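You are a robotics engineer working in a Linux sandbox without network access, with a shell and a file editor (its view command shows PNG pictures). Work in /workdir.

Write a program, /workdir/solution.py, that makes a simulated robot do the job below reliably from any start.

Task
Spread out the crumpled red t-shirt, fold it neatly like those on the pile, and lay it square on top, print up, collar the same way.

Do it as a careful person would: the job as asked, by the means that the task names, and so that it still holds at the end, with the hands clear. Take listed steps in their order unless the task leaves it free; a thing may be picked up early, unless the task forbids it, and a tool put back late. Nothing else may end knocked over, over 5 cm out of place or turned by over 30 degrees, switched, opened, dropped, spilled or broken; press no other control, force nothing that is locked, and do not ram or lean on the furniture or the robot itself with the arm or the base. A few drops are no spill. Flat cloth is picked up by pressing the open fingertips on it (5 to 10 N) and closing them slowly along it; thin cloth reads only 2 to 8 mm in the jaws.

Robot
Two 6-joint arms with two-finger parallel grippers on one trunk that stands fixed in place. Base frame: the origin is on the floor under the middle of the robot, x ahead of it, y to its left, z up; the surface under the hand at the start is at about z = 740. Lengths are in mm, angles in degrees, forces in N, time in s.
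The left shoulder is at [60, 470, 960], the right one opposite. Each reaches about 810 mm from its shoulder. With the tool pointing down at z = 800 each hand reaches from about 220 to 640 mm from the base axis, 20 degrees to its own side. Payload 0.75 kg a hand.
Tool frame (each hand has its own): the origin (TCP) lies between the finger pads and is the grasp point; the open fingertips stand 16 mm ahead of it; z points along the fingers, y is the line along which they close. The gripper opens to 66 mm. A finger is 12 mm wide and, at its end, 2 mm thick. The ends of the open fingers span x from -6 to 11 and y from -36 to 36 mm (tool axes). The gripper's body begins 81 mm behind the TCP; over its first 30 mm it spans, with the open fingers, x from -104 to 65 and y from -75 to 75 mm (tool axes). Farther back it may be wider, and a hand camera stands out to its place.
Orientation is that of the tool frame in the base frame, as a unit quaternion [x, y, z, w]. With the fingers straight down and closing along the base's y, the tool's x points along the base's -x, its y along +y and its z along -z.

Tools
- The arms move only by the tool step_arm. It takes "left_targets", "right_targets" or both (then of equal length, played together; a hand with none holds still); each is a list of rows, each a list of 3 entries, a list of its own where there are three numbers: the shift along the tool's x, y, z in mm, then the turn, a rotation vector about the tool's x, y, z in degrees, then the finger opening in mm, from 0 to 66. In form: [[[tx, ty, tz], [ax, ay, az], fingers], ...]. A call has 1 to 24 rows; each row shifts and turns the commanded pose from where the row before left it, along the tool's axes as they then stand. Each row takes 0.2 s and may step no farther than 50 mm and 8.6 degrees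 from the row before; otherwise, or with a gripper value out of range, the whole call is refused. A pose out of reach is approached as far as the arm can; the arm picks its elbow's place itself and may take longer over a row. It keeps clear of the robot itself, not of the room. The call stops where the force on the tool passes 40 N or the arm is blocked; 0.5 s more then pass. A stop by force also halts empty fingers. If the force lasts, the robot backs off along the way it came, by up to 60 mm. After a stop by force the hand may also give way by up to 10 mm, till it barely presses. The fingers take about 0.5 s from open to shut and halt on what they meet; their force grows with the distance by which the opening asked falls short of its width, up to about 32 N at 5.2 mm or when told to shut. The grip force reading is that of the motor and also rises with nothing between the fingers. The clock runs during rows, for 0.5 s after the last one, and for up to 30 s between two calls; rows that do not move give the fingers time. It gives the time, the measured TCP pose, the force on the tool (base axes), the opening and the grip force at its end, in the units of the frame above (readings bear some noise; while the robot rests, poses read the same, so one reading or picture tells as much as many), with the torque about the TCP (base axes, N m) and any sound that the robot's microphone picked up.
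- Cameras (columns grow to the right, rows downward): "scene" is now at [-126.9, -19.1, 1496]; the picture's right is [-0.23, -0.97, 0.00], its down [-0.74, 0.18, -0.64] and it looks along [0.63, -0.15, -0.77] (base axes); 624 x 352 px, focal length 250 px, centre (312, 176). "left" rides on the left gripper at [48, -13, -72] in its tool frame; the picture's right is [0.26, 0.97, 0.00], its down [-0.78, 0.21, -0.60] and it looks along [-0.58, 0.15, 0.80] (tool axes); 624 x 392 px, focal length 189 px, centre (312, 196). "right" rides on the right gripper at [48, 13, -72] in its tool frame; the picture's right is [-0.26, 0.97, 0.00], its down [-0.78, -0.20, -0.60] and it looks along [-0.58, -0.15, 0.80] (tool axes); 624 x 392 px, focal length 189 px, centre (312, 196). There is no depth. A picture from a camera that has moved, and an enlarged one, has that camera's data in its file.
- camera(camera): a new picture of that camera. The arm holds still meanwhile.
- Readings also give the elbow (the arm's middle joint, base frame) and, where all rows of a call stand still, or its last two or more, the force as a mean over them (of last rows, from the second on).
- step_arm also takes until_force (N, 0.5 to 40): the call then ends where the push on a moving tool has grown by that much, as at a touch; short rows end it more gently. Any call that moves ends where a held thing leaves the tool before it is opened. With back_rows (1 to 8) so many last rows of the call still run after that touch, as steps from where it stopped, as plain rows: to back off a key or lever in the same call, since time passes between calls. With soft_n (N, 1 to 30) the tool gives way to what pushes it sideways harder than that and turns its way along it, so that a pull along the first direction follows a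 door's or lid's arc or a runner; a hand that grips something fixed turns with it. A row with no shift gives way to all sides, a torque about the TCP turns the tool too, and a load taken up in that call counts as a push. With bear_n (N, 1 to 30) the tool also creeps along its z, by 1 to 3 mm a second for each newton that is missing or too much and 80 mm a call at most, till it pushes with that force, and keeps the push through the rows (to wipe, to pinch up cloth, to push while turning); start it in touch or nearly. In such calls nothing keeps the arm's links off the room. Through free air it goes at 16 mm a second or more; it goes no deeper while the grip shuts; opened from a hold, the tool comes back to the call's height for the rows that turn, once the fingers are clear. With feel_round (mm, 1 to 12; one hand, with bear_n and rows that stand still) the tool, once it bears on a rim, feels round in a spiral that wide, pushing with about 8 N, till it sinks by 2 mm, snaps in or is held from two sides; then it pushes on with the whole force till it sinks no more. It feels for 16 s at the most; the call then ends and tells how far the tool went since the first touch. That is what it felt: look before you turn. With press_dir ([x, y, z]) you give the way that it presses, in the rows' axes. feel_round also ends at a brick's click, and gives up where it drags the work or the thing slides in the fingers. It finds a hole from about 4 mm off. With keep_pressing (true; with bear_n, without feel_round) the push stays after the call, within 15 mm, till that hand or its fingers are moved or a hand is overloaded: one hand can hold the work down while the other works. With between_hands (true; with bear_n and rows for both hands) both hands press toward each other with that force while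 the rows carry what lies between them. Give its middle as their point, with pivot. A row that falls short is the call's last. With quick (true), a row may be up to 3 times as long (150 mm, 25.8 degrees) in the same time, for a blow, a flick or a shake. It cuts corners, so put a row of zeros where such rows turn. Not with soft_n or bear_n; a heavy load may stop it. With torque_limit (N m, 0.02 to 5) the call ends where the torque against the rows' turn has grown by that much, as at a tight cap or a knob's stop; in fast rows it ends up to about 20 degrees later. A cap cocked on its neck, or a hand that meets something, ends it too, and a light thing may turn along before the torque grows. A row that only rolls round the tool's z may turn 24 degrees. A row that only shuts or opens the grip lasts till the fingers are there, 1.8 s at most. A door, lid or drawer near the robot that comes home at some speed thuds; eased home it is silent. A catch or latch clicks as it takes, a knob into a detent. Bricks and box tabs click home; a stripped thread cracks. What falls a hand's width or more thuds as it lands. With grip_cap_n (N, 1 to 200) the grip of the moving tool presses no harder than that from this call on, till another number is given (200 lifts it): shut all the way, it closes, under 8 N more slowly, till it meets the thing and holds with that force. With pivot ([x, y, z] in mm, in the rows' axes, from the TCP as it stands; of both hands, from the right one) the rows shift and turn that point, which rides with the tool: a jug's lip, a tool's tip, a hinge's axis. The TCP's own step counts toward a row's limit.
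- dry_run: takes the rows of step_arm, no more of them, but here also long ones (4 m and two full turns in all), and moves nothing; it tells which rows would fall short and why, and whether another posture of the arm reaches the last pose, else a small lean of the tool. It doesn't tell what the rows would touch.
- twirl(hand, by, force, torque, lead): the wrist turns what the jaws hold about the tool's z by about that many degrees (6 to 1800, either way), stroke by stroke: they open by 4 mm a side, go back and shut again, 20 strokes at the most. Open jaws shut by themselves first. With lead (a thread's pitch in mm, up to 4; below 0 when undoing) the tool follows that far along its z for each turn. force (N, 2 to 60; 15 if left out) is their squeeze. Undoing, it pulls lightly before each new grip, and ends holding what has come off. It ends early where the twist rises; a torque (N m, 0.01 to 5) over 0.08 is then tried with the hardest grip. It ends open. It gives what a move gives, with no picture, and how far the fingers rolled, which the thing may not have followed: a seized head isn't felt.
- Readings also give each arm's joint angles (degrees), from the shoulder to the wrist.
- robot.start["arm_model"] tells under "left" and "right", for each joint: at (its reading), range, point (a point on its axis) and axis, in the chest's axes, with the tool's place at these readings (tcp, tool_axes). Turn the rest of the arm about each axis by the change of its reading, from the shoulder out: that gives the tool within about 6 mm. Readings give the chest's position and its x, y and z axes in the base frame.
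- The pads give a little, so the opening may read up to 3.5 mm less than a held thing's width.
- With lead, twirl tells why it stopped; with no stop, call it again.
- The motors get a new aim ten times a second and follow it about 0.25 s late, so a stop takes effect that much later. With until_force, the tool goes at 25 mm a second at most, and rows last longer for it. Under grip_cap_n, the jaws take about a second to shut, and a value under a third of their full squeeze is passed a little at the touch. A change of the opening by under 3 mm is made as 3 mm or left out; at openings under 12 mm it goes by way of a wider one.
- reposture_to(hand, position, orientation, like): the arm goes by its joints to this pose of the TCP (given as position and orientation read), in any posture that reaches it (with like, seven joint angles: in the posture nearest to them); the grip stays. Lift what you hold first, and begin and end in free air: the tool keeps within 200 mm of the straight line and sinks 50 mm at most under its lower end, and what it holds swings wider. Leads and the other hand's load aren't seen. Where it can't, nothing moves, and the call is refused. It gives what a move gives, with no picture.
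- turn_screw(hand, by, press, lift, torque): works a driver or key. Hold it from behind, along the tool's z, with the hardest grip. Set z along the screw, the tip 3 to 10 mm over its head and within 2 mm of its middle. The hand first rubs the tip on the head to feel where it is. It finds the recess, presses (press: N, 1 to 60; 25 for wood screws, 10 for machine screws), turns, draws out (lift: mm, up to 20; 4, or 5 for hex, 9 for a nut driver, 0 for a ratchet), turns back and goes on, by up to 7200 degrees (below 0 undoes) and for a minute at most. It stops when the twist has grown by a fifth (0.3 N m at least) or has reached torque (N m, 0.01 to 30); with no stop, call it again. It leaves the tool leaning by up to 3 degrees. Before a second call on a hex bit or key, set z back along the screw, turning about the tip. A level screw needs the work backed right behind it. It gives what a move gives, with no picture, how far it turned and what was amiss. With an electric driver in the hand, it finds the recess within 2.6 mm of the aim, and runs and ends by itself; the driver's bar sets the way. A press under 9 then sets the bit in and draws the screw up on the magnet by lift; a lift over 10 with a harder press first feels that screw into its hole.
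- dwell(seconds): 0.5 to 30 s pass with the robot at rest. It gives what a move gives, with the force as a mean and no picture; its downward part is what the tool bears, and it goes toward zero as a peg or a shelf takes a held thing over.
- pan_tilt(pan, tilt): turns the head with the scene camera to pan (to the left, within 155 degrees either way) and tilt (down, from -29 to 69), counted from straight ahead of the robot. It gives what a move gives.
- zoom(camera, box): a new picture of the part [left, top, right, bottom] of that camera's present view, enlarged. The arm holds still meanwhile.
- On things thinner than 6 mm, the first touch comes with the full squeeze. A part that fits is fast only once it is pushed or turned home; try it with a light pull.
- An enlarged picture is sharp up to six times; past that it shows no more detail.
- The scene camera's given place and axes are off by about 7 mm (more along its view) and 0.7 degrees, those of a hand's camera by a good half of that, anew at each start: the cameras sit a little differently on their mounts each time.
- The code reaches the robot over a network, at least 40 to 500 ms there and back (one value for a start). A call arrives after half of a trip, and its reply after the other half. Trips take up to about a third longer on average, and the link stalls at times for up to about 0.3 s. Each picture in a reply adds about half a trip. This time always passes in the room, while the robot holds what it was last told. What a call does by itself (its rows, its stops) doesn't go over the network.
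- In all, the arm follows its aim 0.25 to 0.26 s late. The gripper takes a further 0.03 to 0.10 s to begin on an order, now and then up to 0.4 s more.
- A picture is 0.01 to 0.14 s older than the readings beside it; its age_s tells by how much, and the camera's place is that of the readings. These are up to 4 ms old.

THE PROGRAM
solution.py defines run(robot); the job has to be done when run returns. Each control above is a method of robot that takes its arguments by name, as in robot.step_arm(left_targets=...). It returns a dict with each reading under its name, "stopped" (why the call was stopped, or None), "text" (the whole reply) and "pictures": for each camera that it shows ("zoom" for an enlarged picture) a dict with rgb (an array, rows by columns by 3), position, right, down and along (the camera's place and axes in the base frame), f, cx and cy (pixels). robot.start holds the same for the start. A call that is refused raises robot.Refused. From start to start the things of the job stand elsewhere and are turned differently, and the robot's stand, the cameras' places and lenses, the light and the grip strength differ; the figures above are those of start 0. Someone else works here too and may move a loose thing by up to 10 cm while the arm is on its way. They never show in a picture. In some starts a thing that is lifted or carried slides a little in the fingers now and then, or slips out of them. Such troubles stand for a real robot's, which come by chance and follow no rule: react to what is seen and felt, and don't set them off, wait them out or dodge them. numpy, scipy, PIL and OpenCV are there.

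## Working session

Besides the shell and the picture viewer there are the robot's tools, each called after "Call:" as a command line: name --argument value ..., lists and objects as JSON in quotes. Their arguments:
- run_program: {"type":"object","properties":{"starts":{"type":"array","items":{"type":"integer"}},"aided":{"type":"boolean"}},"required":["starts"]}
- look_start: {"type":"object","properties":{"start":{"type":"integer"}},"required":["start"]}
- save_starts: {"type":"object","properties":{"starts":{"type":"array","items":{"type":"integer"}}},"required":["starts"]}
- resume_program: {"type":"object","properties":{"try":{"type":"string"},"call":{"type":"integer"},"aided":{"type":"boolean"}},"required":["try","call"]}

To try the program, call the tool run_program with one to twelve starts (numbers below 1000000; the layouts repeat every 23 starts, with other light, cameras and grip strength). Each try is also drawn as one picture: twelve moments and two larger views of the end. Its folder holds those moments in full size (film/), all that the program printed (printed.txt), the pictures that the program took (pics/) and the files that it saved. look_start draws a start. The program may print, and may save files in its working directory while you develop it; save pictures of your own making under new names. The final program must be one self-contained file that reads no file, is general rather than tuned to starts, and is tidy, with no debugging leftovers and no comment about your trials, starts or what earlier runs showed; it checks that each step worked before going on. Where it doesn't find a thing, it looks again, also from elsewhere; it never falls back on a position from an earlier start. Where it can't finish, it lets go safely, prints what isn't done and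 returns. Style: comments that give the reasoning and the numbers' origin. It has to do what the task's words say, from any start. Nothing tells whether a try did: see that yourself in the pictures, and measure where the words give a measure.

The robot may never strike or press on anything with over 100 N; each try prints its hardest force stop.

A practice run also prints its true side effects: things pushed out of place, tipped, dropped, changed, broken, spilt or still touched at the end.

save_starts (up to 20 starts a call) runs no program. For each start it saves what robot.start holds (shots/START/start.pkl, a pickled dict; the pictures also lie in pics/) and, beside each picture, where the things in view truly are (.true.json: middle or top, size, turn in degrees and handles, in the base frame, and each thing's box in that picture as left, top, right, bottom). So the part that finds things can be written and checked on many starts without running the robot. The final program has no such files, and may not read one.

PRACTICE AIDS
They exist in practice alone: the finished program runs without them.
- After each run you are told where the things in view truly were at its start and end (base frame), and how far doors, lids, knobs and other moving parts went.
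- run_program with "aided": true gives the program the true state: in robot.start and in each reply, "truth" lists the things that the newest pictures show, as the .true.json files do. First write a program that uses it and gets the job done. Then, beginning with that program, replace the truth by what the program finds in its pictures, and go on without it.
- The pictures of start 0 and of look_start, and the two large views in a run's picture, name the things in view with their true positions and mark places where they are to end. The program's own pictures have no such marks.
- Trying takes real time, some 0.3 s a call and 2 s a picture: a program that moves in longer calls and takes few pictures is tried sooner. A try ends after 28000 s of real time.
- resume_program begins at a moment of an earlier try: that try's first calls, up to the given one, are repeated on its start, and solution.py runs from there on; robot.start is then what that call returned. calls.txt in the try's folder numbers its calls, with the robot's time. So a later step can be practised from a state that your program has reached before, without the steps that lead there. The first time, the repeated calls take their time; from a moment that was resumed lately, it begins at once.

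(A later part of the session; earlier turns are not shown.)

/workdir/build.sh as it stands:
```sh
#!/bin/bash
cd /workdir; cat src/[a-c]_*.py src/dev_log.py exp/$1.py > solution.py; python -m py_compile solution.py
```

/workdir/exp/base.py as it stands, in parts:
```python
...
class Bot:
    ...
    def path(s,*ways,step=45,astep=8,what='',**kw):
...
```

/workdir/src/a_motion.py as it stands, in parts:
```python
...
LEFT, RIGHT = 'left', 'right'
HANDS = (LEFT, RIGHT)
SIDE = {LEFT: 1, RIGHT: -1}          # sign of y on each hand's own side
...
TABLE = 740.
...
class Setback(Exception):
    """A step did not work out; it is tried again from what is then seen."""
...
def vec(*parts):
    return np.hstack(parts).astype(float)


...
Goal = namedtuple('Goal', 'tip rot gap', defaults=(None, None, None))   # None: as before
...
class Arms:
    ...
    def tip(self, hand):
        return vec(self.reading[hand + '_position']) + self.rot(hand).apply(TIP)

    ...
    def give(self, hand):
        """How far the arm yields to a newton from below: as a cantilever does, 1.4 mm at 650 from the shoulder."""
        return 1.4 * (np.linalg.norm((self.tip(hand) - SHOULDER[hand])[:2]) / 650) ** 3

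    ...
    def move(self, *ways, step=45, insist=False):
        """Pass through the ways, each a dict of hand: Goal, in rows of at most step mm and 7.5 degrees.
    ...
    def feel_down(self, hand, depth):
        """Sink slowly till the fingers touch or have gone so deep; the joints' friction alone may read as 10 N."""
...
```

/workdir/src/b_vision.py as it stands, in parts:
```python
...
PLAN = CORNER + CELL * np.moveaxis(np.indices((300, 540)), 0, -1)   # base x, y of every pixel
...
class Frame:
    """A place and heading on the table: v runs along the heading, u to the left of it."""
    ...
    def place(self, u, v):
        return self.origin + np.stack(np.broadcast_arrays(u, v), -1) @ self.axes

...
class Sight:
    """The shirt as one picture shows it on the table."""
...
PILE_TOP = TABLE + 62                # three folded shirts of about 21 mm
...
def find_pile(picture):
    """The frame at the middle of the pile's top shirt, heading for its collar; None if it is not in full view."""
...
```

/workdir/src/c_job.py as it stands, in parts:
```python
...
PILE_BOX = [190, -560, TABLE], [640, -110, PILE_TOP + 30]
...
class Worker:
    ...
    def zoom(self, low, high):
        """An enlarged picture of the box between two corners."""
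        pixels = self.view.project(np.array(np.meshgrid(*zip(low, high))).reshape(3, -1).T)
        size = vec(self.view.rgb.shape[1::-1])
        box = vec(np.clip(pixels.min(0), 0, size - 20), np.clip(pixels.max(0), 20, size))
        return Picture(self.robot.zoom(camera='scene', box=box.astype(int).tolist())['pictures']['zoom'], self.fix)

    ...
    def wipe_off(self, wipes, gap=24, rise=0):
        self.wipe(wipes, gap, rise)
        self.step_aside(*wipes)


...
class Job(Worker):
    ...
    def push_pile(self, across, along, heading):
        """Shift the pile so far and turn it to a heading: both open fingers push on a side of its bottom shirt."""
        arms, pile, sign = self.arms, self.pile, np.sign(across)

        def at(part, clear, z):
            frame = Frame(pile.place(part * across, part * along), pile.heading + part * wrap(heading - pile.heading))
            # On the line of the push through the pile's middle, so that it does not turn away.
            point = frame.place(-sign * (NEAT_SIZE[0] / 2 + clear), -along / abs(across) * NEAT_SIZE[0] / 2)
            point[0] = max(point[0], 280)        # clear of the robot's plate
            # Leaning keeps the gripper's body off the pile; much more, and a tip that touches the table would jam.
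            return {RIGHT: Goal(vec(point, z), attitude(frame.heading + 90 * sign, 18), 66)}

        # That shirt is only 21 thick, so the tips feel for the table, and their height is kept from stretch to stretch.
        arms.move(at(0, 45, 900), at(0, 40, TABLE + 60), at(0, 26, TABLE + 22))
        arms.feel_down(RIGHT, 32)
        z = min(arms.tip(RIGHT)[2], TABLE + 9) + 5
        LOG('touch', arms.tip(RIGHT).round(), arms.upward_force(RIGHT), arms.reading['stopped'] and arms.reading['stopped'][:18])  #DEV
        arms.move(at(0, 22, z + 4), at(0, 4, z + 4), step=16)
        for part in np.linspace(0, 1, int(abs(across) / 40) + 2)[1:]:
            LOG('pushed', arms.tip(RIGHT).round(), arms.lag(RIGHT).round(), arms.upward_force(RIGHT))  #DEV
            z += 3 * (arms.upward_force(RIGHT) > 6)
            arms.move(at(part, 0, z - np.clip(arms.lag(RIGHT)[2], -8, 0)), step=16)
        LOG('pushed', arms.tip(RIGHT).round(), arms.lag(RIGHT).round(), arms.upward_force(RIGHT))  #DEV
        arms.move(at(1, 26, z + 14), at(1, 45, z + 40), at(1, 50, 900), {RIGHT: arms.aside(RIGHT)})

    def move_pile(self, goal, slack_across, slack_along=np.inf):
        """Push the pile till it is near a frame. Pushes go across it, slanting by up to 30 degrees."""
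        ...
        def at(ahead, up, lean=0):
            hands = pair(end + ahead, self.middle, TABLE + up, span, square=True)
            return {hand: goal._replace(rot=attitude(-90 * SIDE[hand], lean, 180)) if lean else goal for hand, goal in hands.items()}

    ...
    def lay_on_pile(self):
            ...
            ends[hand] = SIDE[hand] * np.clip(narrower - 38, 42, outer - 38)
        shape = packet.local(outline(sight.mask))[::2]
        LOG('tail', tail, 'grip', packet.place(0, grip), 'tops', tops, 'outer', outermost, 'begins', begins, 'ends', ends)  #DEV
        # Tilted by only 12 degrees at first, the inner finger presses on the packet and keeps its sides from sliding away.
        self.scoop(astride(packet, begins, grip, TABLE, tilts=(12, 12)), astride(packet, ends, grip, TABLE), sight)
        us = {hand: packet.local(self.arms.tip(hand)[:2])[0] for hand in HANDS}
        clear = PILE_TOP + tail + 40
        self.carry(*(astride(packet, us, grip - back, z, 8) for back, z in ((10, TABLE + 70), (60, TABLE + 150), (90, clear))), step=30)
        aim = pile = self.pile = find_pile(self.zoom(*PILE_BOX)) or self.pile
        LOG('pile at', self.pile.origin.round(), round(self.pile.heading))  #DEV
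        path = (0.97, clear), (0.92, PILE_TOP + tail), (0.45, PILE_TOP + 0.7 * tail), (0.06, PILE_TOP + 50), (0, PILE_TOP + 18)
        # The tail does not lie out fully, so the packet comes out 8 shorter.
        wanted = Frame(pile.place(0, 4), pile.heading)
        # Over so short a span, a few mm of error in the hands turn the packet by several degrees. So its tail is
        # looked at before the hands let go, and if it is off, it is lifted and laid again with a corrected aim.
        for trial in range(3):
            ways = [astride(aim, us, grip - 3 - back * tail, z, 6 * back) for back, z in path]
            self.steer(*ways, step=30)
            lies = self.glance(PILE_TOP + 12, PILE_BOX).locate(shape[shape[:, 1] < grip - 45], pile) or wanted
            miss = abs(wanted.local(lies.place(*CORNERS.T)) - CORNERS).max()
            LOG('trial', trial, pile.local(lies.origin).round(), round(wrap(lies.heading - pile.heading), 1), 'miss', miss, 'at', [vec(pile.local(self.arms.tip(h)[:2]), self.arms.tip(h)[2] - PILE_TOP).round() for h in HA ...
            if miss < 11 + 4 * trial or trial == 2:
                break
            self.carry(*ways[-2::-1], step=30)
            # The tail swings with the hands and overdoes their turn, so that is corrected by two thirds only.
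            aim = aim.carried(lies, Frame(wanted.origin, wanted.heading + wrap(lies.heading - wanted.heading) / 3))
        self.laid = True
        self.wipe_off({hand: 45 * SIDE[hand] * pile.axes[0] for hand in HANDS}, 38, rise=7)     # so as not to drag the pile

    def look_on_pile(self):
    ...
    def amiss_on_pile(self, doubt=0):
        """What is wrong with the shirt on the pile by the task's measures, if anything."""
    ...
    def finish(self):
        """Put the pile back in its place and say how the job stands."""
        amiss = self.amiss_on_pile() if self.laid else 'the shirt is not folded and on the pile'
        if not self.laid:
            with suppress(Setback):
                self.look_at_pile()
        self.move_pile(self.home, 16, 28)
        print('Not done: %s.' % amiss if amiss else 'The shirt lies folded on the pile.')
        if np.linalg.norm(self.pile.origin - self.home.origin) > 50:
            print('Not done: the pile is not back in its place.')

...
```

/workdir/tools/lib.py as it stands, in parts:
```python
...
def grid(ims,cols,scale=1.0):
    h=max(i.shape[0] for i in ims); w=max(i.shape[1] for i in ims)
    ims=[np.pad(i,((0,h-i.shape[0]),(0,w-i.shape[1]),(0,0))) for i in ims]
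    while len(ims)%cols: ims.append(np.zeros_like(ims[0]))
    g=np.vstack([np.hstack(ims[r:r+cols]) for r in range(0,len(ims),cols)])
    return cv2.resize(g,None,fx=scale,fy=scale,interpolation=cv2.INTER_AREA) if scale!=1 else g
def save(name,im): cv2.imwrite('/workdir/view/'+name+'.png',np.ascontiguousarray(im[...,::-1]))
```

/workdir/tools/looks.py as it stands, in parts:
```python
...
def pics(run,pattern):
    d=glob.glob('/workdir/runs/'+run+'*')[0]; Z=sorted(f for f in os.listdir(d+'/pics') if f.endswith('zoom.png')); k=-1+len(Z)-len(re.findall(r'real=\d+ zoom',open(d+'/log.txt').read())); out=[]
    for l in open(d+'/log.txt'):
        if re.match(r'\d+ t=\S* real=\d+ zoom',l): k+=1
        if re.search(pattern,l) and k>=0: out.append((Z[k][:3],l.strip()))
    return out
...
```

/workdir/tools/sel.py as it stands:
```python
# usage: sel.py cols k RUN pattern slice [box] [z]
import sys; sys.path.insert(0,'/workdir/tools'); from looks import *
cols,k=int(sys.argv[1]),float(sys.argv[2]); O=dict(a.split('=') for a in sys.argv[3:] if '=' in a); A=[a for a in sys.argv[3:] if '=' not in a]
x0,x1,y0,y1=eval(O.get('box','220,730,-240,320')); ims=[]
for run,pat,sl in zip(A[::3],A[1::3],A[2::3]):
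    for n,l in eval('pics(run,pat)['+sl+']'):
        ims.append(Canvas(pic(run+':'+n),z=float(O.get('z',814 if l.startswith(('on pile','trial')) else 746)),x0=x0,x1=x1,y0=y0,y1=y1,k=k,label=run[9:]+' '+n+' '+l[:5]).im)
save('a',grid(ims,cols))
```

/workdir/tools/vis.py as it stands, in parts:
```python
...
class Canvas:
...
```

View /workdir/view/a.png

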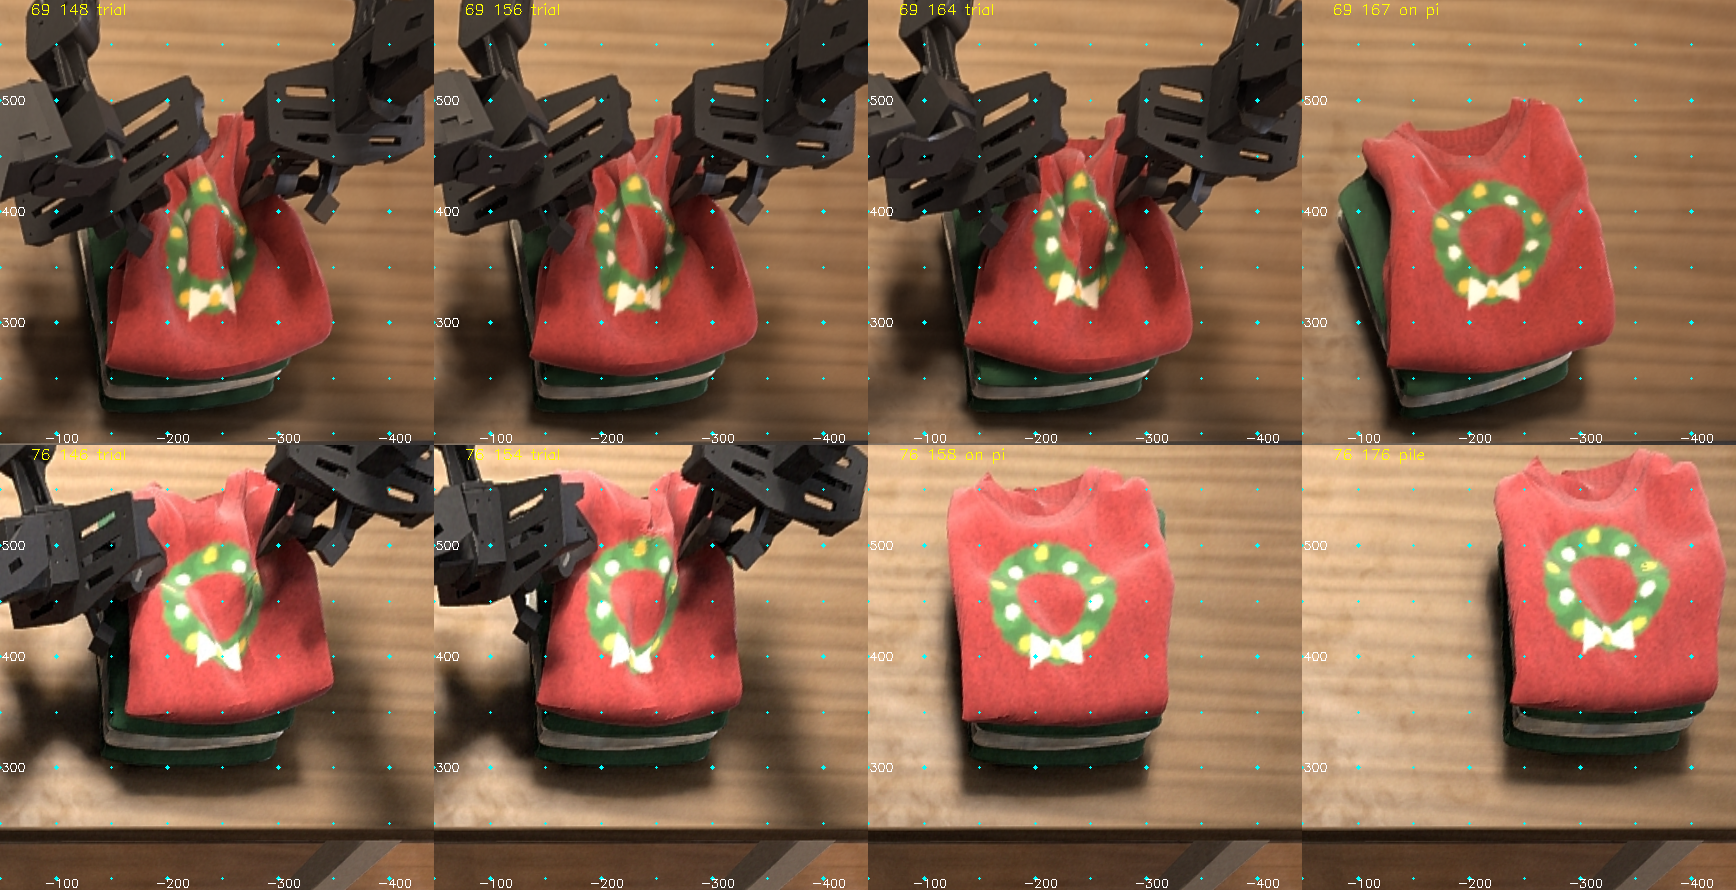

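```bash
cd /workdir; python - <<'E'
p='src/c_job.py'; s=open(p).read()
def rep(a,b):
    global s
    assert s.count(a)==1,(a,s.count(a)); s=s.replace(a,b)
rep('''        arms.move(at(0, 45, 900), at(0, 40, TABLE + 60), at(0, 26, TABLE + 22))
        arms.feel_down(RIGHT, 32)
''','''        for clear in (42, 80):
            arms.move(at(0, clear + 10, 900), at(0, clear + 6, TABLE + 60), at(0, clear, TABLE + 22))
            arms.feel_down(RIGHT, 32)
            if arms.tip(RIGHT)[2] < TABLE + 18:
                break
            arms.move(at(0, clear, 900))
        else:
            raise Setback('the fingers find no free table beside the pile')
''')
rep("arms.move(at(0, 22, z + 4), at(0, 4, z + 4), step=16)","arms.move(at(0, clear - 4, z + 4), at(0, 4, z + 4), step=16)")
rep('''        aim = pile = self.pile = find_pile(self.zoom(*PILE_BOX)) or self.pile
''','''        pile = self.pile = find_pile(self.zoom(*PILE_BOX)) or self.pile
        aim = Frame(pile.place(5, 0), pile.heading - 2)      # the left hand leans more for reach, which swings the tail right
''')
rep("if miss < 11 + 4 * trial or trial == 2:","if miss < 14 + 3 * trial or trial == 2:")
rep('''        self.wipe_off({hand: 45 * SIDE[hand] * pile.axes[0] for hand in HANDS}, 38, rise=7)     # so as not to drag the pile
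''','''        # The hands lag above their goals now and will sag below them as they part; the fingers must not drag the pile then.
        self.arms.move({hand: Goal(vec(self.arms.asked[hand].tip[:2], max(self.arms.tip(hand)[2], PILE_TOP + 18) + 4 * self.arms.give(hand)))
                        for hand in HANDS})
        self.wipe_off({hand: 45 * SIDE[hand] * pile.axes[0] for hand in HANDS}, 38, rise=7)
''')
rep('''        self.move_pile(self.home, 16, 28)
        print(''','''        self.move_pile(self.home, 16, 28)
        amiss = amiss or self.amiss_on_pile()
        print(''')
open(p,'w').write(s)
E
./build.sh full; cd /tmp; rm -f log.txt; python /workdir/tools/kin.py 2>&1 | tail -22 | cut -c1-150; cd /workdir; grep -v "truth\|green" runs/058_start69/log.txt | grep "^line\|^spread\|^trail\|^span\|widths\|^fold at\|^side\|SETB\|^thick" | cut -c1-170;  grep -v "truth\|green" runs/058_start76/log.txt | grep "^line\|^spread\|^trail\|^span\|widths\|^fold at\|^side\|SETB\|^thick" | cut -c1-170
```

```text
146 t= real=0 zoom zoom<search
on pile [ 4. 15.] 5.0 [192. 208.] out 4.528489348275926 edges [ 10.   4.  11. -13.]
147 t= real=0 zoom zoom<search
148 t=230.1 real=0 step_arm hover<pinch | r [452, -270, 852] F[0, 0, 0] gap 36.0/0 w[0, 90, 52]
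149 t= real=0 zoom zoom<glance
150 t=231.2 real=0 step_arm press<press_and_shut | r [452, -270, 813] F[0, 0, 0] gap 36.0/0 w[0, 90, 52]
151 t=232.1 real=0 step_arm press<press_and_shut | r [452, -270, 806] F[0, 0, 0] gap 36.0/0 w[0, 90, 52]
152 t=233.0 real=0 step_arm press<press_and_shut | r [452, -270, 800] F[0, 0, 0] gap 36.0/0 w[0, 90, 52]
153 t=233.9 real=0 step_arm press<press_and_shut | r [452, -270, 794] F[0, 0, 0] gap 36.0/0 w[0, 90, 52]
154 t=234.8 real=0 step_arm press<press_and_shut | r [452, -270, 787] F[0, 0, 0] gap 36.0/0 w[0, 90, 52]
155 t=235.7 real=0 step_arm press<press_and_shut | r [452, -270, 781] F[0, 0, 0] gap 36.0/0 w[0, 90, 52]
156 t=236.6 real=0 step_arm press<press_and_shut | r [452, -270, 775] F[0, 0, 0] gap 36.0/0 w[0, 90, 52]
157 t=237.9 real=0 step_arm press<press_and_shut | r [452, -270, 774] F[0, 0, 0] gap 2.3/30 w[0, 90, 52]
158 t=241.0 real=0 step_arm carry<take_off_pile | r [349, -222, 1272] F[0, 0, 0] gap 2.3/30 w[0, 90, 52]
159 t=241.9 real=0 step_arm let_go<set_down | l [300, 470, 980] F[0, 0, 0] gap 30.0/0 w[0, 94, 52]
160 t=243.6 real=0 step_arm step_aside<let_go | l [300, 470, 980] F[0, 0, 0] gap 40.0/0 w[0, 94, 52]
161 t=245.5 real=0 step_arm set_down<take_off_pile | r [400, 40, 1272] F[0, 0, 0] gap 2.3/30 w[0, 90, 52]
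162 t=247.8 real=0 step_arm set_down<take_off_pile | r [480, 40, 940] F[0, 0, 0] gap 2.3/30 w[0, 90, 52]
163 t=249.5 real=0 step_arm set_down<take_off_pile | r [346, 40, 780] F[0, 0, 0] gap 2.3/30 w[0, 90, 52]
164 t=250.4 real=0 step_arm let_go<set_down | r [346, 40, 780] F[0, 0, 0] gap 30.0/0 w[0, 90, 52]
165 t=254.1 real=0 step_arm step_aside<let_go | r [300, -470, 980] F[0, 0, 0] gap 40.0/0 w[0, 90, 52]

spread None area 0.35 print 0.0
trail 216.0
span 414.6611639063208 sag 69.3450433989592 slack 30.924751500415656
span 442.4934402566949 sag 53.71012003665078 slack 17.384977836374688
spread {'left': array([357.,  49.]), 'right': array([ 530., -164.])} area 0.68 print 0.0
line [664.  51.] -177.5 shown [437. 317. 315. 240.] amiss [ 4.4  2.5  0.3 -2.5]
fold at -218.49999999999994 97.00000000000006 92.00000000000001 shift [ 24. -13.] more 23.60000000000008
fold at -68.27767861855679 108.27767861855669 101.99999999999999 shift [ -2. -14.] more 2.26642868453618
   widths [(20, -78, 85), (75, -96, 93), (130, -95, 92), (185, -93, 90), (240, -90, 88), (295, -88, 85), (350, -87, 87), (405, -83, 86)]
side left 96.28367604696977 84.4936962505739
side right 92.82071615960199 108.8971560090402
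side left 96.28367604696977 84.4936962505739
side right 92.82071615960199 108.8971560090402
   widths [(20, -78, 86), (75, -96, 93), (130, -94, 93), (185, -93, 90), (240, -89, 88), (295, -88, 87), (350, -86, 87), (405, -83, 87)]
spread None area 0.36 print 0.0
trail 210.0
span 421.7637171726861 sag 67.67812218080076 slack 28.959837213270987
span 447.82757066463 sag 58.08600838095208 slack 20.0909730479502
spread {'left': array([347.,  64.]), 'right': array([ 521., -151.])} area 0.73 print 0.0
line [694.  33.] -177.7 shown [443. 317. 323. 220.] amiss [-12.8   2.3  -3.1  -2.4]
fold at -190.49999999999997 95.5927373854003 87.99999999999997 shift [ 19. -17.] more 18.711284862480333
fold at -77.7032176487186 88.40891724892448 82.0 shift [8. 0.] more -8.0
   widths [(20, -77, 82), (75, -83, 80), (130, -85, 76), (185, -86, 72), (240, -82, 77), (295, -82, 81), (350, -82, 85), (405, -79, 83)]
side left 86.36582707561021 166.95365391581004
side right 81.76438033674044 19.670819357671743
side left 86.36582707561021 166.95365391581004
side right 81.76438033674044 19.670819357671743
   widths [(20, -78, 79), (75, -84, 79), (130, -86, 75), (185, -87, 70), (240, -83, 76), (295, -83, 80), (350, -83, 82), (405, -80, 81)]
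```

```bash
cd /workdir; sed -i 's/            if arms.tip(RIGHT)\[2\] < TABLE + 18:/            if arms.tip(RIGHT)[2] < TABLE + 34:      # else they stand on a shirt/' src/c_job.py; ./build.sh full; grep -n "TABLE + 34" solution.py
```

```text
869:            if arms.tip(RIGHT)[2] < TABLE + 34:      # else they stand on a shirt
```

Call:
run_program --starts '[85,89]'

```text
start 85: the program ran to its end; ended at 261 s after 165 calls; force stops 0; side effects: none; picture: runs/059_start85/film.png
truly, at the start (base frame, mm): small red t-shirt middle [308.0, 46.0, 753.0], its own corners (two of the hem, then the upper outer ends) [[389.0, 161.0, 757.0], [233.0, 62.0, 741.0], [486.0, 23.0, 744.0], [324.0, 0.0, 755.0]], the middle of its top edge [326.0, 11.0, 750.0], 35% lying open; folded green t-shirt middle [320.0, -331.0, 792.0], turned -90.0 degrees; folded cream t-shirt middle [328.0, -325.0, 771.0], turned -89.0 degrees; low laundry basket middle [590.0, 520.0, 777.0], turned -87.0 degrees; folded green t-shirt middle [320.0, -333.0, 750.0], turned -91.0 degrees
truly, at the end (base frame, mm): small red t-shirt middle [317.0, -332.0, 821.0], its own corners (two of the hem, then the upper outer ends) [[359.0, -295.0, 820.0], [329.0, -373.0, 815.0], [309.0, -379.0, 807.0], [324.0, -351.0, 828.0]], the middle of its top edge [411.0, -299.0, 804.0], 25% lying open; folded green t-shirt middle [322.0, -323.0, 792.0], turned -81.0 degrees; folded cream t-shirt middle [334.0, -321.0, 771.0], turned -80.0 degrees; folded green t-shirt middle [331.0, -324.0, 750.0], turned -81.0 degrees; low laundry basket middle [590.0, 520.0, 777.0], turned -87.0 degrees
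Not done: the shirt does not lie square on the pile.

start 89: the program ran to its end; ended at 223 s after 141 calls; force stops 1, the hardest at 40 N; side effects: none; picture: runs/059_start89/film.png
truly, at the start (base frame, mm): small red t-shirt middle [487.0, 174.0, 753.0], its own corners (two of the hem, then the upper outer ends) [[558.0, 296.0, 757.0], [411.0, 184.0, 741.0], [666.0, 167.0, 744.0], [507.0, 129.0, 756.0]], the middle of its top edge [508.0, 141.0, 750.0], 34% lying open; folded green t-shirt middle [470.0, -281.0, 792.0], turned -90.0 degrees; folded cream t-shirt middle [478.0, -275.0, 771.0], turned -89.0 degrees; folded green t-shirt middle [470.0, -283.0, 750.0], turned -91.0 degrees
truly, at the end (base frame, mm): small red t-shirt middle [443.0, -292.0, 817.0], its own corners (two of the hem, then the upper outer ends) [[526.0, -189.0, 785.0], [464.0, -355.0, 820.0], [483.0, -321.0, 811.0], [427.0, -282.0, 807.0]], the middle of its top edge [552.0, -281.0, 804.0], 30% lying open; folded green t-shirt middle [461.0, -288.0, 792.0], turned -89.0 degrees; folded cream t-shirt middle [473.0, -288.0, 771.0], turned -89.0 degrees; folded green t-shirt middle [471.0, -288.0, 750.0], turned -89.0 degrees
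Not done: the shirt on the pile is not folded neatly.
```

```bash
cd /workdir; cat > tools/tl.sh <<'E'
for r in "$@"; do echo == $r; grep -v "truth\|green" runs/$r/log.txt | sed -e 's/real=[0-9]* step_arm//' -e 's/np.float64//g' -e 's/ w\[[-0-9, ]*\]//g' -e 's/\(\.[0-9]\)[0-9]*/\1/g' -e 's/array//g' | grep "^line\|^spread\|^fold at\|widths\|SETB\|^thick\|^packet\|^tail\|^scooped\|^trial\|^on pile\|^pile at\|^length\|!! stopped.*passed\|scoop\|wipe<wipe_off.*| l.*| r" | uniq | cut -c1-165; done
E
bash tools/tl.sh 059_start85 059_start89; python tools/sel.py 5 0.95 059_start85 '^packet' '-1:' box=330,660,-140,200 z=753; cp view/a.png view/b.png; python - <<'E'
import sys; sys.path.insert(0,'/workdir/tools'); from looks import *
ims=[]
for run in ('059_start85','059_start89'):
    L=[(pics(run,'^length')[-1][0],746),(pics(run,'^packet')[-1][0],753)]+[(n,814) for n,l in pics(run,'^trial')[-1:]+pics(run,'^on pile')[:1]+pics(run,'^on pile')[-1:]]
    for n,z in L:
        p=pic(run+':'+n); g=S.Sight(p,z); c=S.PLAN[g.mask].mean(0)
        ims.append(Canvas(p,z=z,x0=c[0]-170,x1=c[0]+170,y0=c[1]-160,y1=c[1]+160,k=0.9,label=run+' '+n).im[:375,:353])
save('a',grid(ims,5))
E
```

```text
== 059_start85
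pile at [ 318. -344.] 2
spread None area 0.3 print 0.0
spread {'left': ([424., -35.]), 'right': ([ 576., -156.])} area 0.5 print 0.0
line [691.  62.] -176.3 shown [434. 317. 302. 197.] amiss [11.4  3.7 -8.5  1.6]
fold at -165.4 79.3 72.0 shift [-6. -2.] more -6.3
fold at -71.0 114.9 90.9 shift [-14. -28.] more 13.5
   widths [(20, -81, 66), (75, -80, 91), (130, -86, 122), (185, -87, 92), (240, -87, 74), (295, -84, 85), (350, -84, 83), (405, -83, 77)]
   widths [(20, -80, 57), (75, -81, 70), (130, -87, 99), (185, -88, 97), (240, -88, 85), (295, -85, 88), (350, -85, 84), (405, -85, 75)]
length back 75.4 hem [576.6  27.5] end [599.5  29.0] heading 3.6 3.6
105 t=158.5  wipe<wipe_off | l [632, 108, 768] F[-1, 1, -4] gap 23.8/0 | r [646, -43, 795] F[-18, -10, 4] gap 24.3/0
packet [507.  30.] 16.7 [198. 207.] out 21.5 print 3452.0
packet [507.  30.] 16.7 [198. 207.] out 21.5 print 3500.0
pile at [ 318. -344.] 2
pile at [ 309. -231.] 10
packet [507.  30.] 16.7 [198. 207.] out 22.1 print 3492.0
tail 135.2 grip [537.0  39.3] tops [81. 98.] outer [97. 98.] begins {'left': (71.9), 'right': (-73.0)} ends {'left': (42.0), 'right': (-42.0)}
119 t=185.3  hover<scoop | l [519, 108, 791] F[-4, 3, 3] gap 65.9/0 | r [559, -35, 785] F[-16, -13, 2] gap 66.1/0
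scooped [(6.1, 5.3), (7.7, 25.4)]
pile at [ 310. -231.] 10
trial 0 [-37. -31.] -21.0 miss 84.3 at [([39., 31., 24.]), ([-39.,  29.,  18.])] grip 31.7
trial 1 [32.  9.] 16.5 miss 68.3 at [([89., 45., 25.]), ([13., 64., 20.])] grip 31.7
trial 2 [-1.  3.] 7.5 miss 16.2 at [([48., 51., 26.]), ([-29.,  52.,  20.])] grip 31.7
148 t=222.8  wipe<wipe_off | l [341, -126, 858] F[4, -13, -3] gap 38.0/0 | r [372, -297, 860] F[-1, 1, -7] gap 37.6/0
on pile [-18.   9.] -12.0 [196. 214.] out 13.6 edges [ 7. 19.  7. -5.]
pile at [ 328. -367.] 16
pile at [ 316. -335.] 15
== 059_start89
pile at [ 461. -284.] 2
pile at [ 457. -328.] 0
spread None area 0.3 print 0.0
spread {'left': ([395.,  -7.]), 'right': ([ 554., -156.])} area 0.5 print 0.0
line [684.  45.] -171.2 shown [415. 292. 302. 225.] amiss [-23.3   8.8  -7.9  -6.2]
fold at -164.0 78.9 84.9 shift [-4.  5.] more -3.6
fold at -78.4 91.0 86.0 shift [ 6. -2.] more -6.2
   widths [(20, -93, 74), (75, -90, 84), (130, -90, 79), (185, -87, 79), (240, -87, 84), (295, -87, 86), (350, -82, 90), (405, -61, 65)]
   widths [(20, -94, 73), (75, -91, 83), (130, -89, 79), (185, -87, 78), (240, -87, 84), (295, -88, 86), (350, -82, 89), (405, -61, 65)]
length back 88.7 hem [554.3   32.7] end [577.0  36.2] heading 8.7 8.7
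101 t=153.3  wipe<wipe_off | l [606, 118, 778] F[-7, 4, -3] gap 24.5/0 | r [626, -34, 780] F[-8, -5, 0] gap 23.7/0
packet [483.  16.] 20.8 [201. 221.] out 6.4 print 3296.0
packet [484.  16.] 20.8 [201. 221.] out 6.4 print 3276.0
pile at [ 458. -332.] 2
pile at [ 434. -217.] 5
packet [484.  16.] 20.8 [201. 221.] out 7.1 print 3268.0
tail 140.3 grip [511.6  26.8] tops [101. 102.] outer [105. 100.] begins {'left': (80.0), 'right': (-75.0)} ends {'left': (54.2), 'right': (-45.3)}
115 t=179.4  hover<scoop | l [486, 103, 790] F[2, -2, 3] gap 65.4/0 | r [538, -46, 794] F[2, 2, 2] gap 65.8/0
    !! stopped in row 6 (left hand): the force on the tool passed its limit at 40 N (the readings are from after the stop); the commanded pose is now the measured on
scooped [(7.2, 17.8), (7.8, 13.5)]
pile at [ 430. -218.] 9
trial 0 [-3.  2.] 0.0 miss 3.4 at [([65., 30., 25.]), ([-54.,  27.,  18.])] grip 29.7
130 t=201.1  wipe<wipe_off | l [439, -98, 865] F[11, -16, -2] gap 37.9/0 | r [472, -314, 862] F[-1, 1, -5] gap 38.4/0
on pile [-3. -3.] -2.5 [210. 210.] out 14.7 edges [20. 18. -6.  8.]
pile at [ 450. -292.] 6
on pile [-3. -3.] -2.5 [212. 211.] out 18.3 edges [25. 18. -5.  8.]
```

View /workdir/view/a.png

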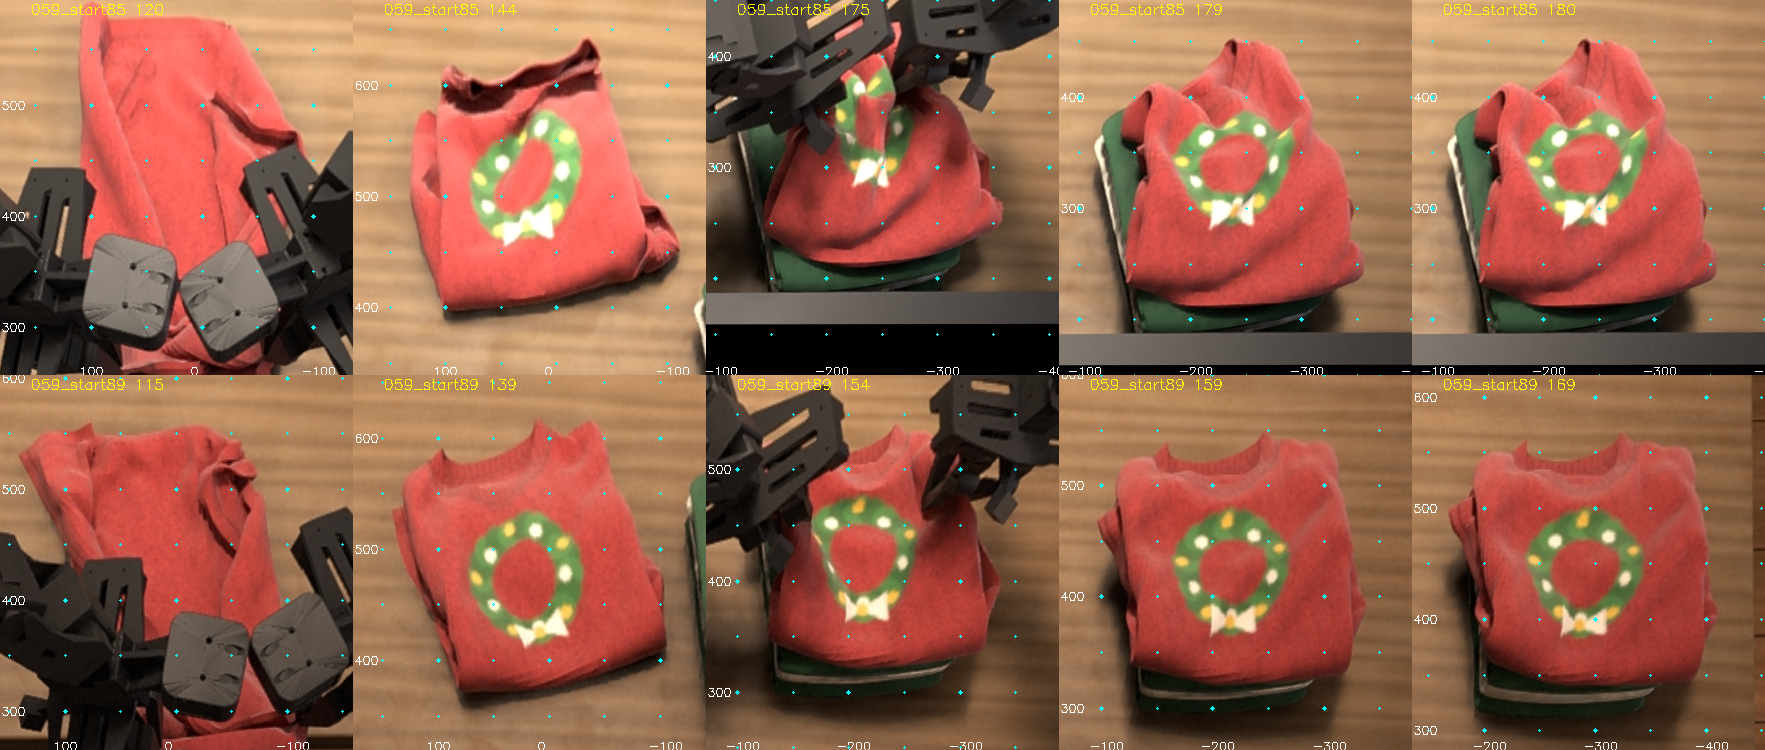

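```bash
cd /workdir; wc -l src/*.py; cat src/a_doc.py; cat src/a_motion.py
```

```text
   13 src/a_doc.py
  244 src/a_motion.py
  319 src/b_vision.py
  833 src/c_job.py
   49 src/dev_log.py
 1458 total
"""Spread out the red t-shirt, fold it like those on the pile and lay it square on top.

1. The heap is hung from a corner and from the end that then trails, and laid out by this diagonal.
   That leaves neck and shoulders flat.
2. Hung from its shoulders, the shirt is laid out print down, with its collar toward the robot.
3. The sleeves are folded in and take the sides with them; the sides are drawn further in at the hem.
4. The shoulders are brought over the hem, which turns the print up and the collar away from the robot.
5. The packet keeps its shape only when carried by both sides, and the left hand does not reach the pile.
   So the pile is slid nearer, gets the packet, and is slid back to its place.

Every step begins with a look that checks the step before. Lengths are in mm and angles in degrees,
in the robot's base frame.
"""
from collections import namedtuple
from contextlib import suppress

import cv2
import numpy as np
from scipy import ndimage
from scipy.spatial.transform import Rotation as Rot

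LEFT, RIGHT = 'left', 'right'
HANDS = (LEFT, RIGHT)
SIDE = {LEFT: 1, RIGHT: -1}          # sign of y on each hand's own side
OTHER = {LEFT: RIGHT, RIGHT: LEFT}
SHOULDER = {hand: np.array([60., 470 * SIDE[hand], 960]) for hand in HANDS}
TABLE = 740.
TIP = np.array([3., 0, 15])          # middle of the fingertips, in the tool frame
DOWN = Rot.from_quat([0, 1, 0, 0])   # fingers down, closing along the base's y


class Setback(Exception):
    """A step did not work out; it is tried again from what is then seen."""


class Spoilt(Setback):
    """The shirt does not lie as this step needs it, and has to be spread out anew."""


def vec(*parts):
    return np.hstack(parts).astype(float)


def unit(v):
    return v / np.linalg.norm(v)


def direction(degrees):
    return np.array([np.cos(np.radians(degrees)), np.sin(np.radians(degrees))])


def bearing(v):
    return np.degrees(np.arctan2(v[1], v[0]))


def wrap(degrees, period=360):
    return (degrees + period / 2) % period - period / 2


# ---------------------------------------------------------------- the arms

def radial(hand, point):
    """Heading from the hand's shoulder to a point."""
    return bearing(np.asarray(point)[:2] - SHOULDER[hand][:2])


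def attitude(yaw, lean=0, toward=None):
    """Fingers down and closing across the heading yaw, then leant so that they point toward a heading."""
    axis = vec(direction((yaw if toward is None else toward) - 90), 0)
    return Rot.from_rotvec(axis * np.radians(lean)) * Rot.from_euler('z', yaw, degrees=True) * DOWN


def lean_of(rot):
    return np.degrees(np.arccos(np.clip(-rot.apply([0, 0, 1])[2], -1, 1)))


def steepest(tip):
    """The lean at which the gripper's body (65 mm to the side, 97 mm behind the tips) is 15 mm over the table."""
    return np.interp(tip[2] - TABLE, [0, 30, 70, 300], [46, 55, 66, 82])


def spare_reach(hand, tip, rot):
    """Reach left over at a pose, in mm.

    From the arm model: upper arm 306, forearm 300, wrist to TCP 200. The shoulder stops with the
    elbow 302 out and 46 up, so below that only the forearm reaches on.
    """
    wrist = tip - rot.apply(TIP + [0, 0, 200]) - SHOULDER[hand]
    out = np.hypot(wrist[0], wrist[1])
    if wrist[2] > 90:
        return 603 - np.hypot(out, wrist[2])
    return 300 - np.hypot(max(out - 302, 0), wrist[2] - 46)


Goal = namedtuple('Goal', 'tip rot gap', defaults=(None, None, None))   # None: as before


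def between(begin, end, part):
    """The goal at this part of the straight way from one to another."""
    return Goal(begin.tip + part * (end.tip - begin.tip), begin.rot * Rot.from_rotvec(part * (begin.rot.inv() * end.rot).as_rotvec()),
                begin.gap + part * (end.gap - begin.gap))


def in_air(hand, tip, yaw=None, gap=None, lean=0, toward=None):
    """A goal that leans outward just as far as the reach asks; leaning in the arm's plane spares the wrist."""
    tip = vec(tip)
    out = radial(hand, tip)
    leans = np.arange(min(lean, steepest(tip)), steepest(tip) + 1, 2)
    rots = [attitude(out if yaw is None else yaw, each, out if toward is None else toward) for each in leans]
    spare = np.array([spare_reach(hand, tip, rot) for rot in rots])
    best = np.argmax(np.minimum(spare, 20))
    if spare[best] < 8:      # beyond reach: stop short in x, which keeps the hands' distance in y
        return in_air(hand, tip - [4, 0, 0], yaw, gap, lean, toward) if tip[0] > 250 else Goal(tip, rots[best], gap)
    return Goal(tip, rots[best], gap)


def within_reach(hand, goal):
    """The goal, leant outward by as little as keeps the wrist in reach; if that won't do, drawn in as well.

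    Some reach is kept in hand, because a joint that comes to its stop reads as a force on the tool.
    """
    out = radial(hand, goal.tip)
    rots = [attitude(0, more, out) * DOWN.inv() * goal.rot for more in range(0, 40, 2)]
    rots = rots[:1] + [rot for rot in rots if lean_of(rot) <= steepest(goal.tip)]
    rot = max(rots, key=lambda each: min(spare_reach(hand, goal.tip, each), 14))
    return Goal(goal.tip - vec(direction(out), 0) * max(5 - spare_reach(hand, goal.tip, rot), 0), rot, goal.gap)


def on_table(hand, point, yaw=None, lean=0):
    """A goal with both fingertips on a point of the table, as near the wished yaw as reach allows; else None."""
    tip, out = vec(point, TABLE), radial(hand, point)
    if tip[0] < 245:         # the gripper would meet the robot's own plate, which ends at x = 185
        return None
    yaw = out if yaw is None else out + wrap(yaw - out)
    for turned in np.linspace(yaw, out, 10):
        # Both fingertips still press if the jaws tilt sideways by up to 5 degrees.
        skews = {leant: np.degrees(np.arcsin(5 / max(leant, 5))) for leant in range(lean, 45, 2)}
        rots = [attitude(turned, leant, turned + np.clip(out - turned, -skew, skew)) for leant, skew in skews.items()]
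        rot = max(rots, key=lambda each: min(spare_reach(hand, tip, each), 22))
        if spare_reach(hand, tip, rot) > 8:
            return Goal(tip, rot)
    return None


class Arms:
    """Moves the fingertips along straight lines between goals given in the base frame."""

    def __init__(self, robot):
        self.robot = robot
        self.reading = robot.start
        self.asked = {}                  # the goals as they were sent
        self.wished = {}                 # the attitudes before any lean was added for reach
        for hand in HANDS:
            self.take_as_asked(hand, 0 if self.reading[hand + '_grip_force'] > 2 else min(self.gap(hand), 66))

    def take_as_asked(self, hand, gap):
        self.asked[hand], self.wished[hand] = Goal(self.tip(hand), self.rot(hand), gap), self.rot(hand)

    def rot(self, hand):
        return Rot.from_quat(self.reading[hand + '_orientation'])

    def tip(self, hand):
        return vec(self.reading[hand + '_position']) + self.rot(hand).apply(TIP)

    def gap(self, hand):
        return self.reading[hand + '_finger_gap']

    def thickness(self, hand):
        """Of the cloth in the jaws, which yields by about 0.1 mm to a newton."""
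        return self.gap(hand) + 0.1 * self.reading[hand + '_grip_force']

    def lag(self, hand):
        """How far the soft joints leave the fingertips from where they were sent."""
        return self.tip(hand) - self.asked[hand].tip

    def upward_force(self, hand):
        return self.reading[hand + '_contact_force'][2]

    def give(self, hand):
        """How far the arm yields to a newton from below: as a cantilever does, 1.4 mm at 650 from the shoulder."""
        return 1.4 * (np.linalg.norm((self.tip(hand) - SHOULDER[hand])[:2]) / 650) ** 3

    def has_shut(self, hand):
        return self.reading[hand + '_grip_force'] > 4

    def holds(self, hand):
        """Empty jaws read 0; the shirt's two layers read 1 mm, and 2 when doubled."""
        return self.asked[hand].gap == 0 and self.gap(hand) > 0.15

    def move(self, *ways, step=45, insist=False):
        """Pass through the ways, each a dict of hand: Goal, in rows of at most step mm and 7.5 degrees.

        With insist, a move that ends early is taken up once more.
        """
        hands = [hand for hand in HANDS if any(hand in way for way in ways)]
        track = [{hand: self.asked[hand] for hand in hands}]
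        for way in ways:
            begin = track[-1]
            end = {}
            for hand in hands:
                # A lean added for reach is not kept: on the way back it would take the wrist through its dead point.
                before = begin[hand]._replace(rot=self.wished[hand])
                goal = Goal(*(old if new is None else new for new, old in zip(way.get(hand, Goal()), before)))
                end[hand], self.wished[hand] = within_reach(hand, goal), goal.rot
            count = int(np.ceil(max(max(np.linalg.norm(end[hand].tip - begin[hand].tip) / step,
                                        np.degrees((begin[hand].rot.inv() * end[hand].rot).magnitude()) / 7.5, 1) for hand in hands)))
            track += [{hand: between(begin[hand], end[hand], part)._replace(gap=end[hand].gap) for hand in hands}
                      for part in np.arange(1, count + 1) / count]
        for first in range(0, len(track) - 1, 24):
            self.play(track[first:first + 25], insist)

    def play(self, track, insist):
        """One call of step_arm from the first pose of the track to its last."""
        rows = {}
        for hand in track[0]:
            poses = [(goal.tip - goal.rot.apply(TIP), goal.rot, goal.gap) for goal in (each[hand] for each in track)]
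            rows[hand + '_targets'] = [
                [rot0.inv().apply(place - place0).tolist(), (rot0.inv() * rot).as_rotvec(degrees=True).tolist(), float(gap)]
                for (place0, rot0, _), (place, rot, gap) in zip(poses, poses[1:])]
        self.reading = self.robot.step_arm(**rows)
        self.asked.update(track[-1])
        stopped = self.reading['stopped']
        if stopped or 'out of reach' in self.reading['text'] or any(np.linalg.norm(self.lag(hand)) > 50 for hand in track[0]):
            # The call ended early for both hands, so later rows start from where they stand.
            reached = 1 + np.argmin([sum(np.linalg.norm(each[hand].tip - self.tip(hand)) for hand in each) for each in track[1:]])
            for hand in track[0]:
                self.take_as_asked(hand, track[reached][hand].gap)
            if stopped and 'left the tool' in stopped:
                # Open fingers that press hard count as holding something, which seems lost as soon as they ease off.
                insist = all(goal.gap > 0 for goal in track[0].values())
            if not insist:
                raise Setback('a move ended early: %s' % (stopped or 'out of reach'))
            self.move(*track[reached:])

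    def feel_down(self, hand, depth):
        """Sink slowly till the fingers touch or have gone so deep; the joints' friction alone may read as 10 N."""
        goal = self.asked[hand]
        row = [goal.rot.inv().apply([0, 0, -depth / 24]).tolist(), [0, 0, 0], float(goal.gap)]
        self.reading = self.robot.step_arm(**{hand + '_targets': [row] * 24}, until_force=12)
        self.asked[hand] = goal._replace(tip=goal.tip - [0, 0, depth])
        if self.reading['stopped']:
            self.take_as_asked(hand, goal.gap)

    def unwind(self, hand):
        """Open the fingers and go aside joint by joint, which frees an arm that has come to a joint's stop."""
        with suppress(Setback, self.robot.Refused):
            self.move({hand: Goal(gap=40)})
        for goal in (in_air(hand, [400, 150 * SIDE[hand], 1050]), self.aside(hand)):
            with suppress(self.robot.Refused):
                self.reading = self.robot.reposture_to(hand=hand, position=(goal.tip - goal.rot.apply(TIP)).tolist(),
                                                       orientation=goal.rot.as_quat().tolist(), like=[0, -20, 0, 123, 0, 77, 0])
        self.take_as_asked(hand, 40)

    @staticmethod
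    def aside(hand):
        """Beside the work and out of the scene camera's way."""
        return Goal(vec(300, 470 * SIDE[hand], 980), attitude(0), 40)
```

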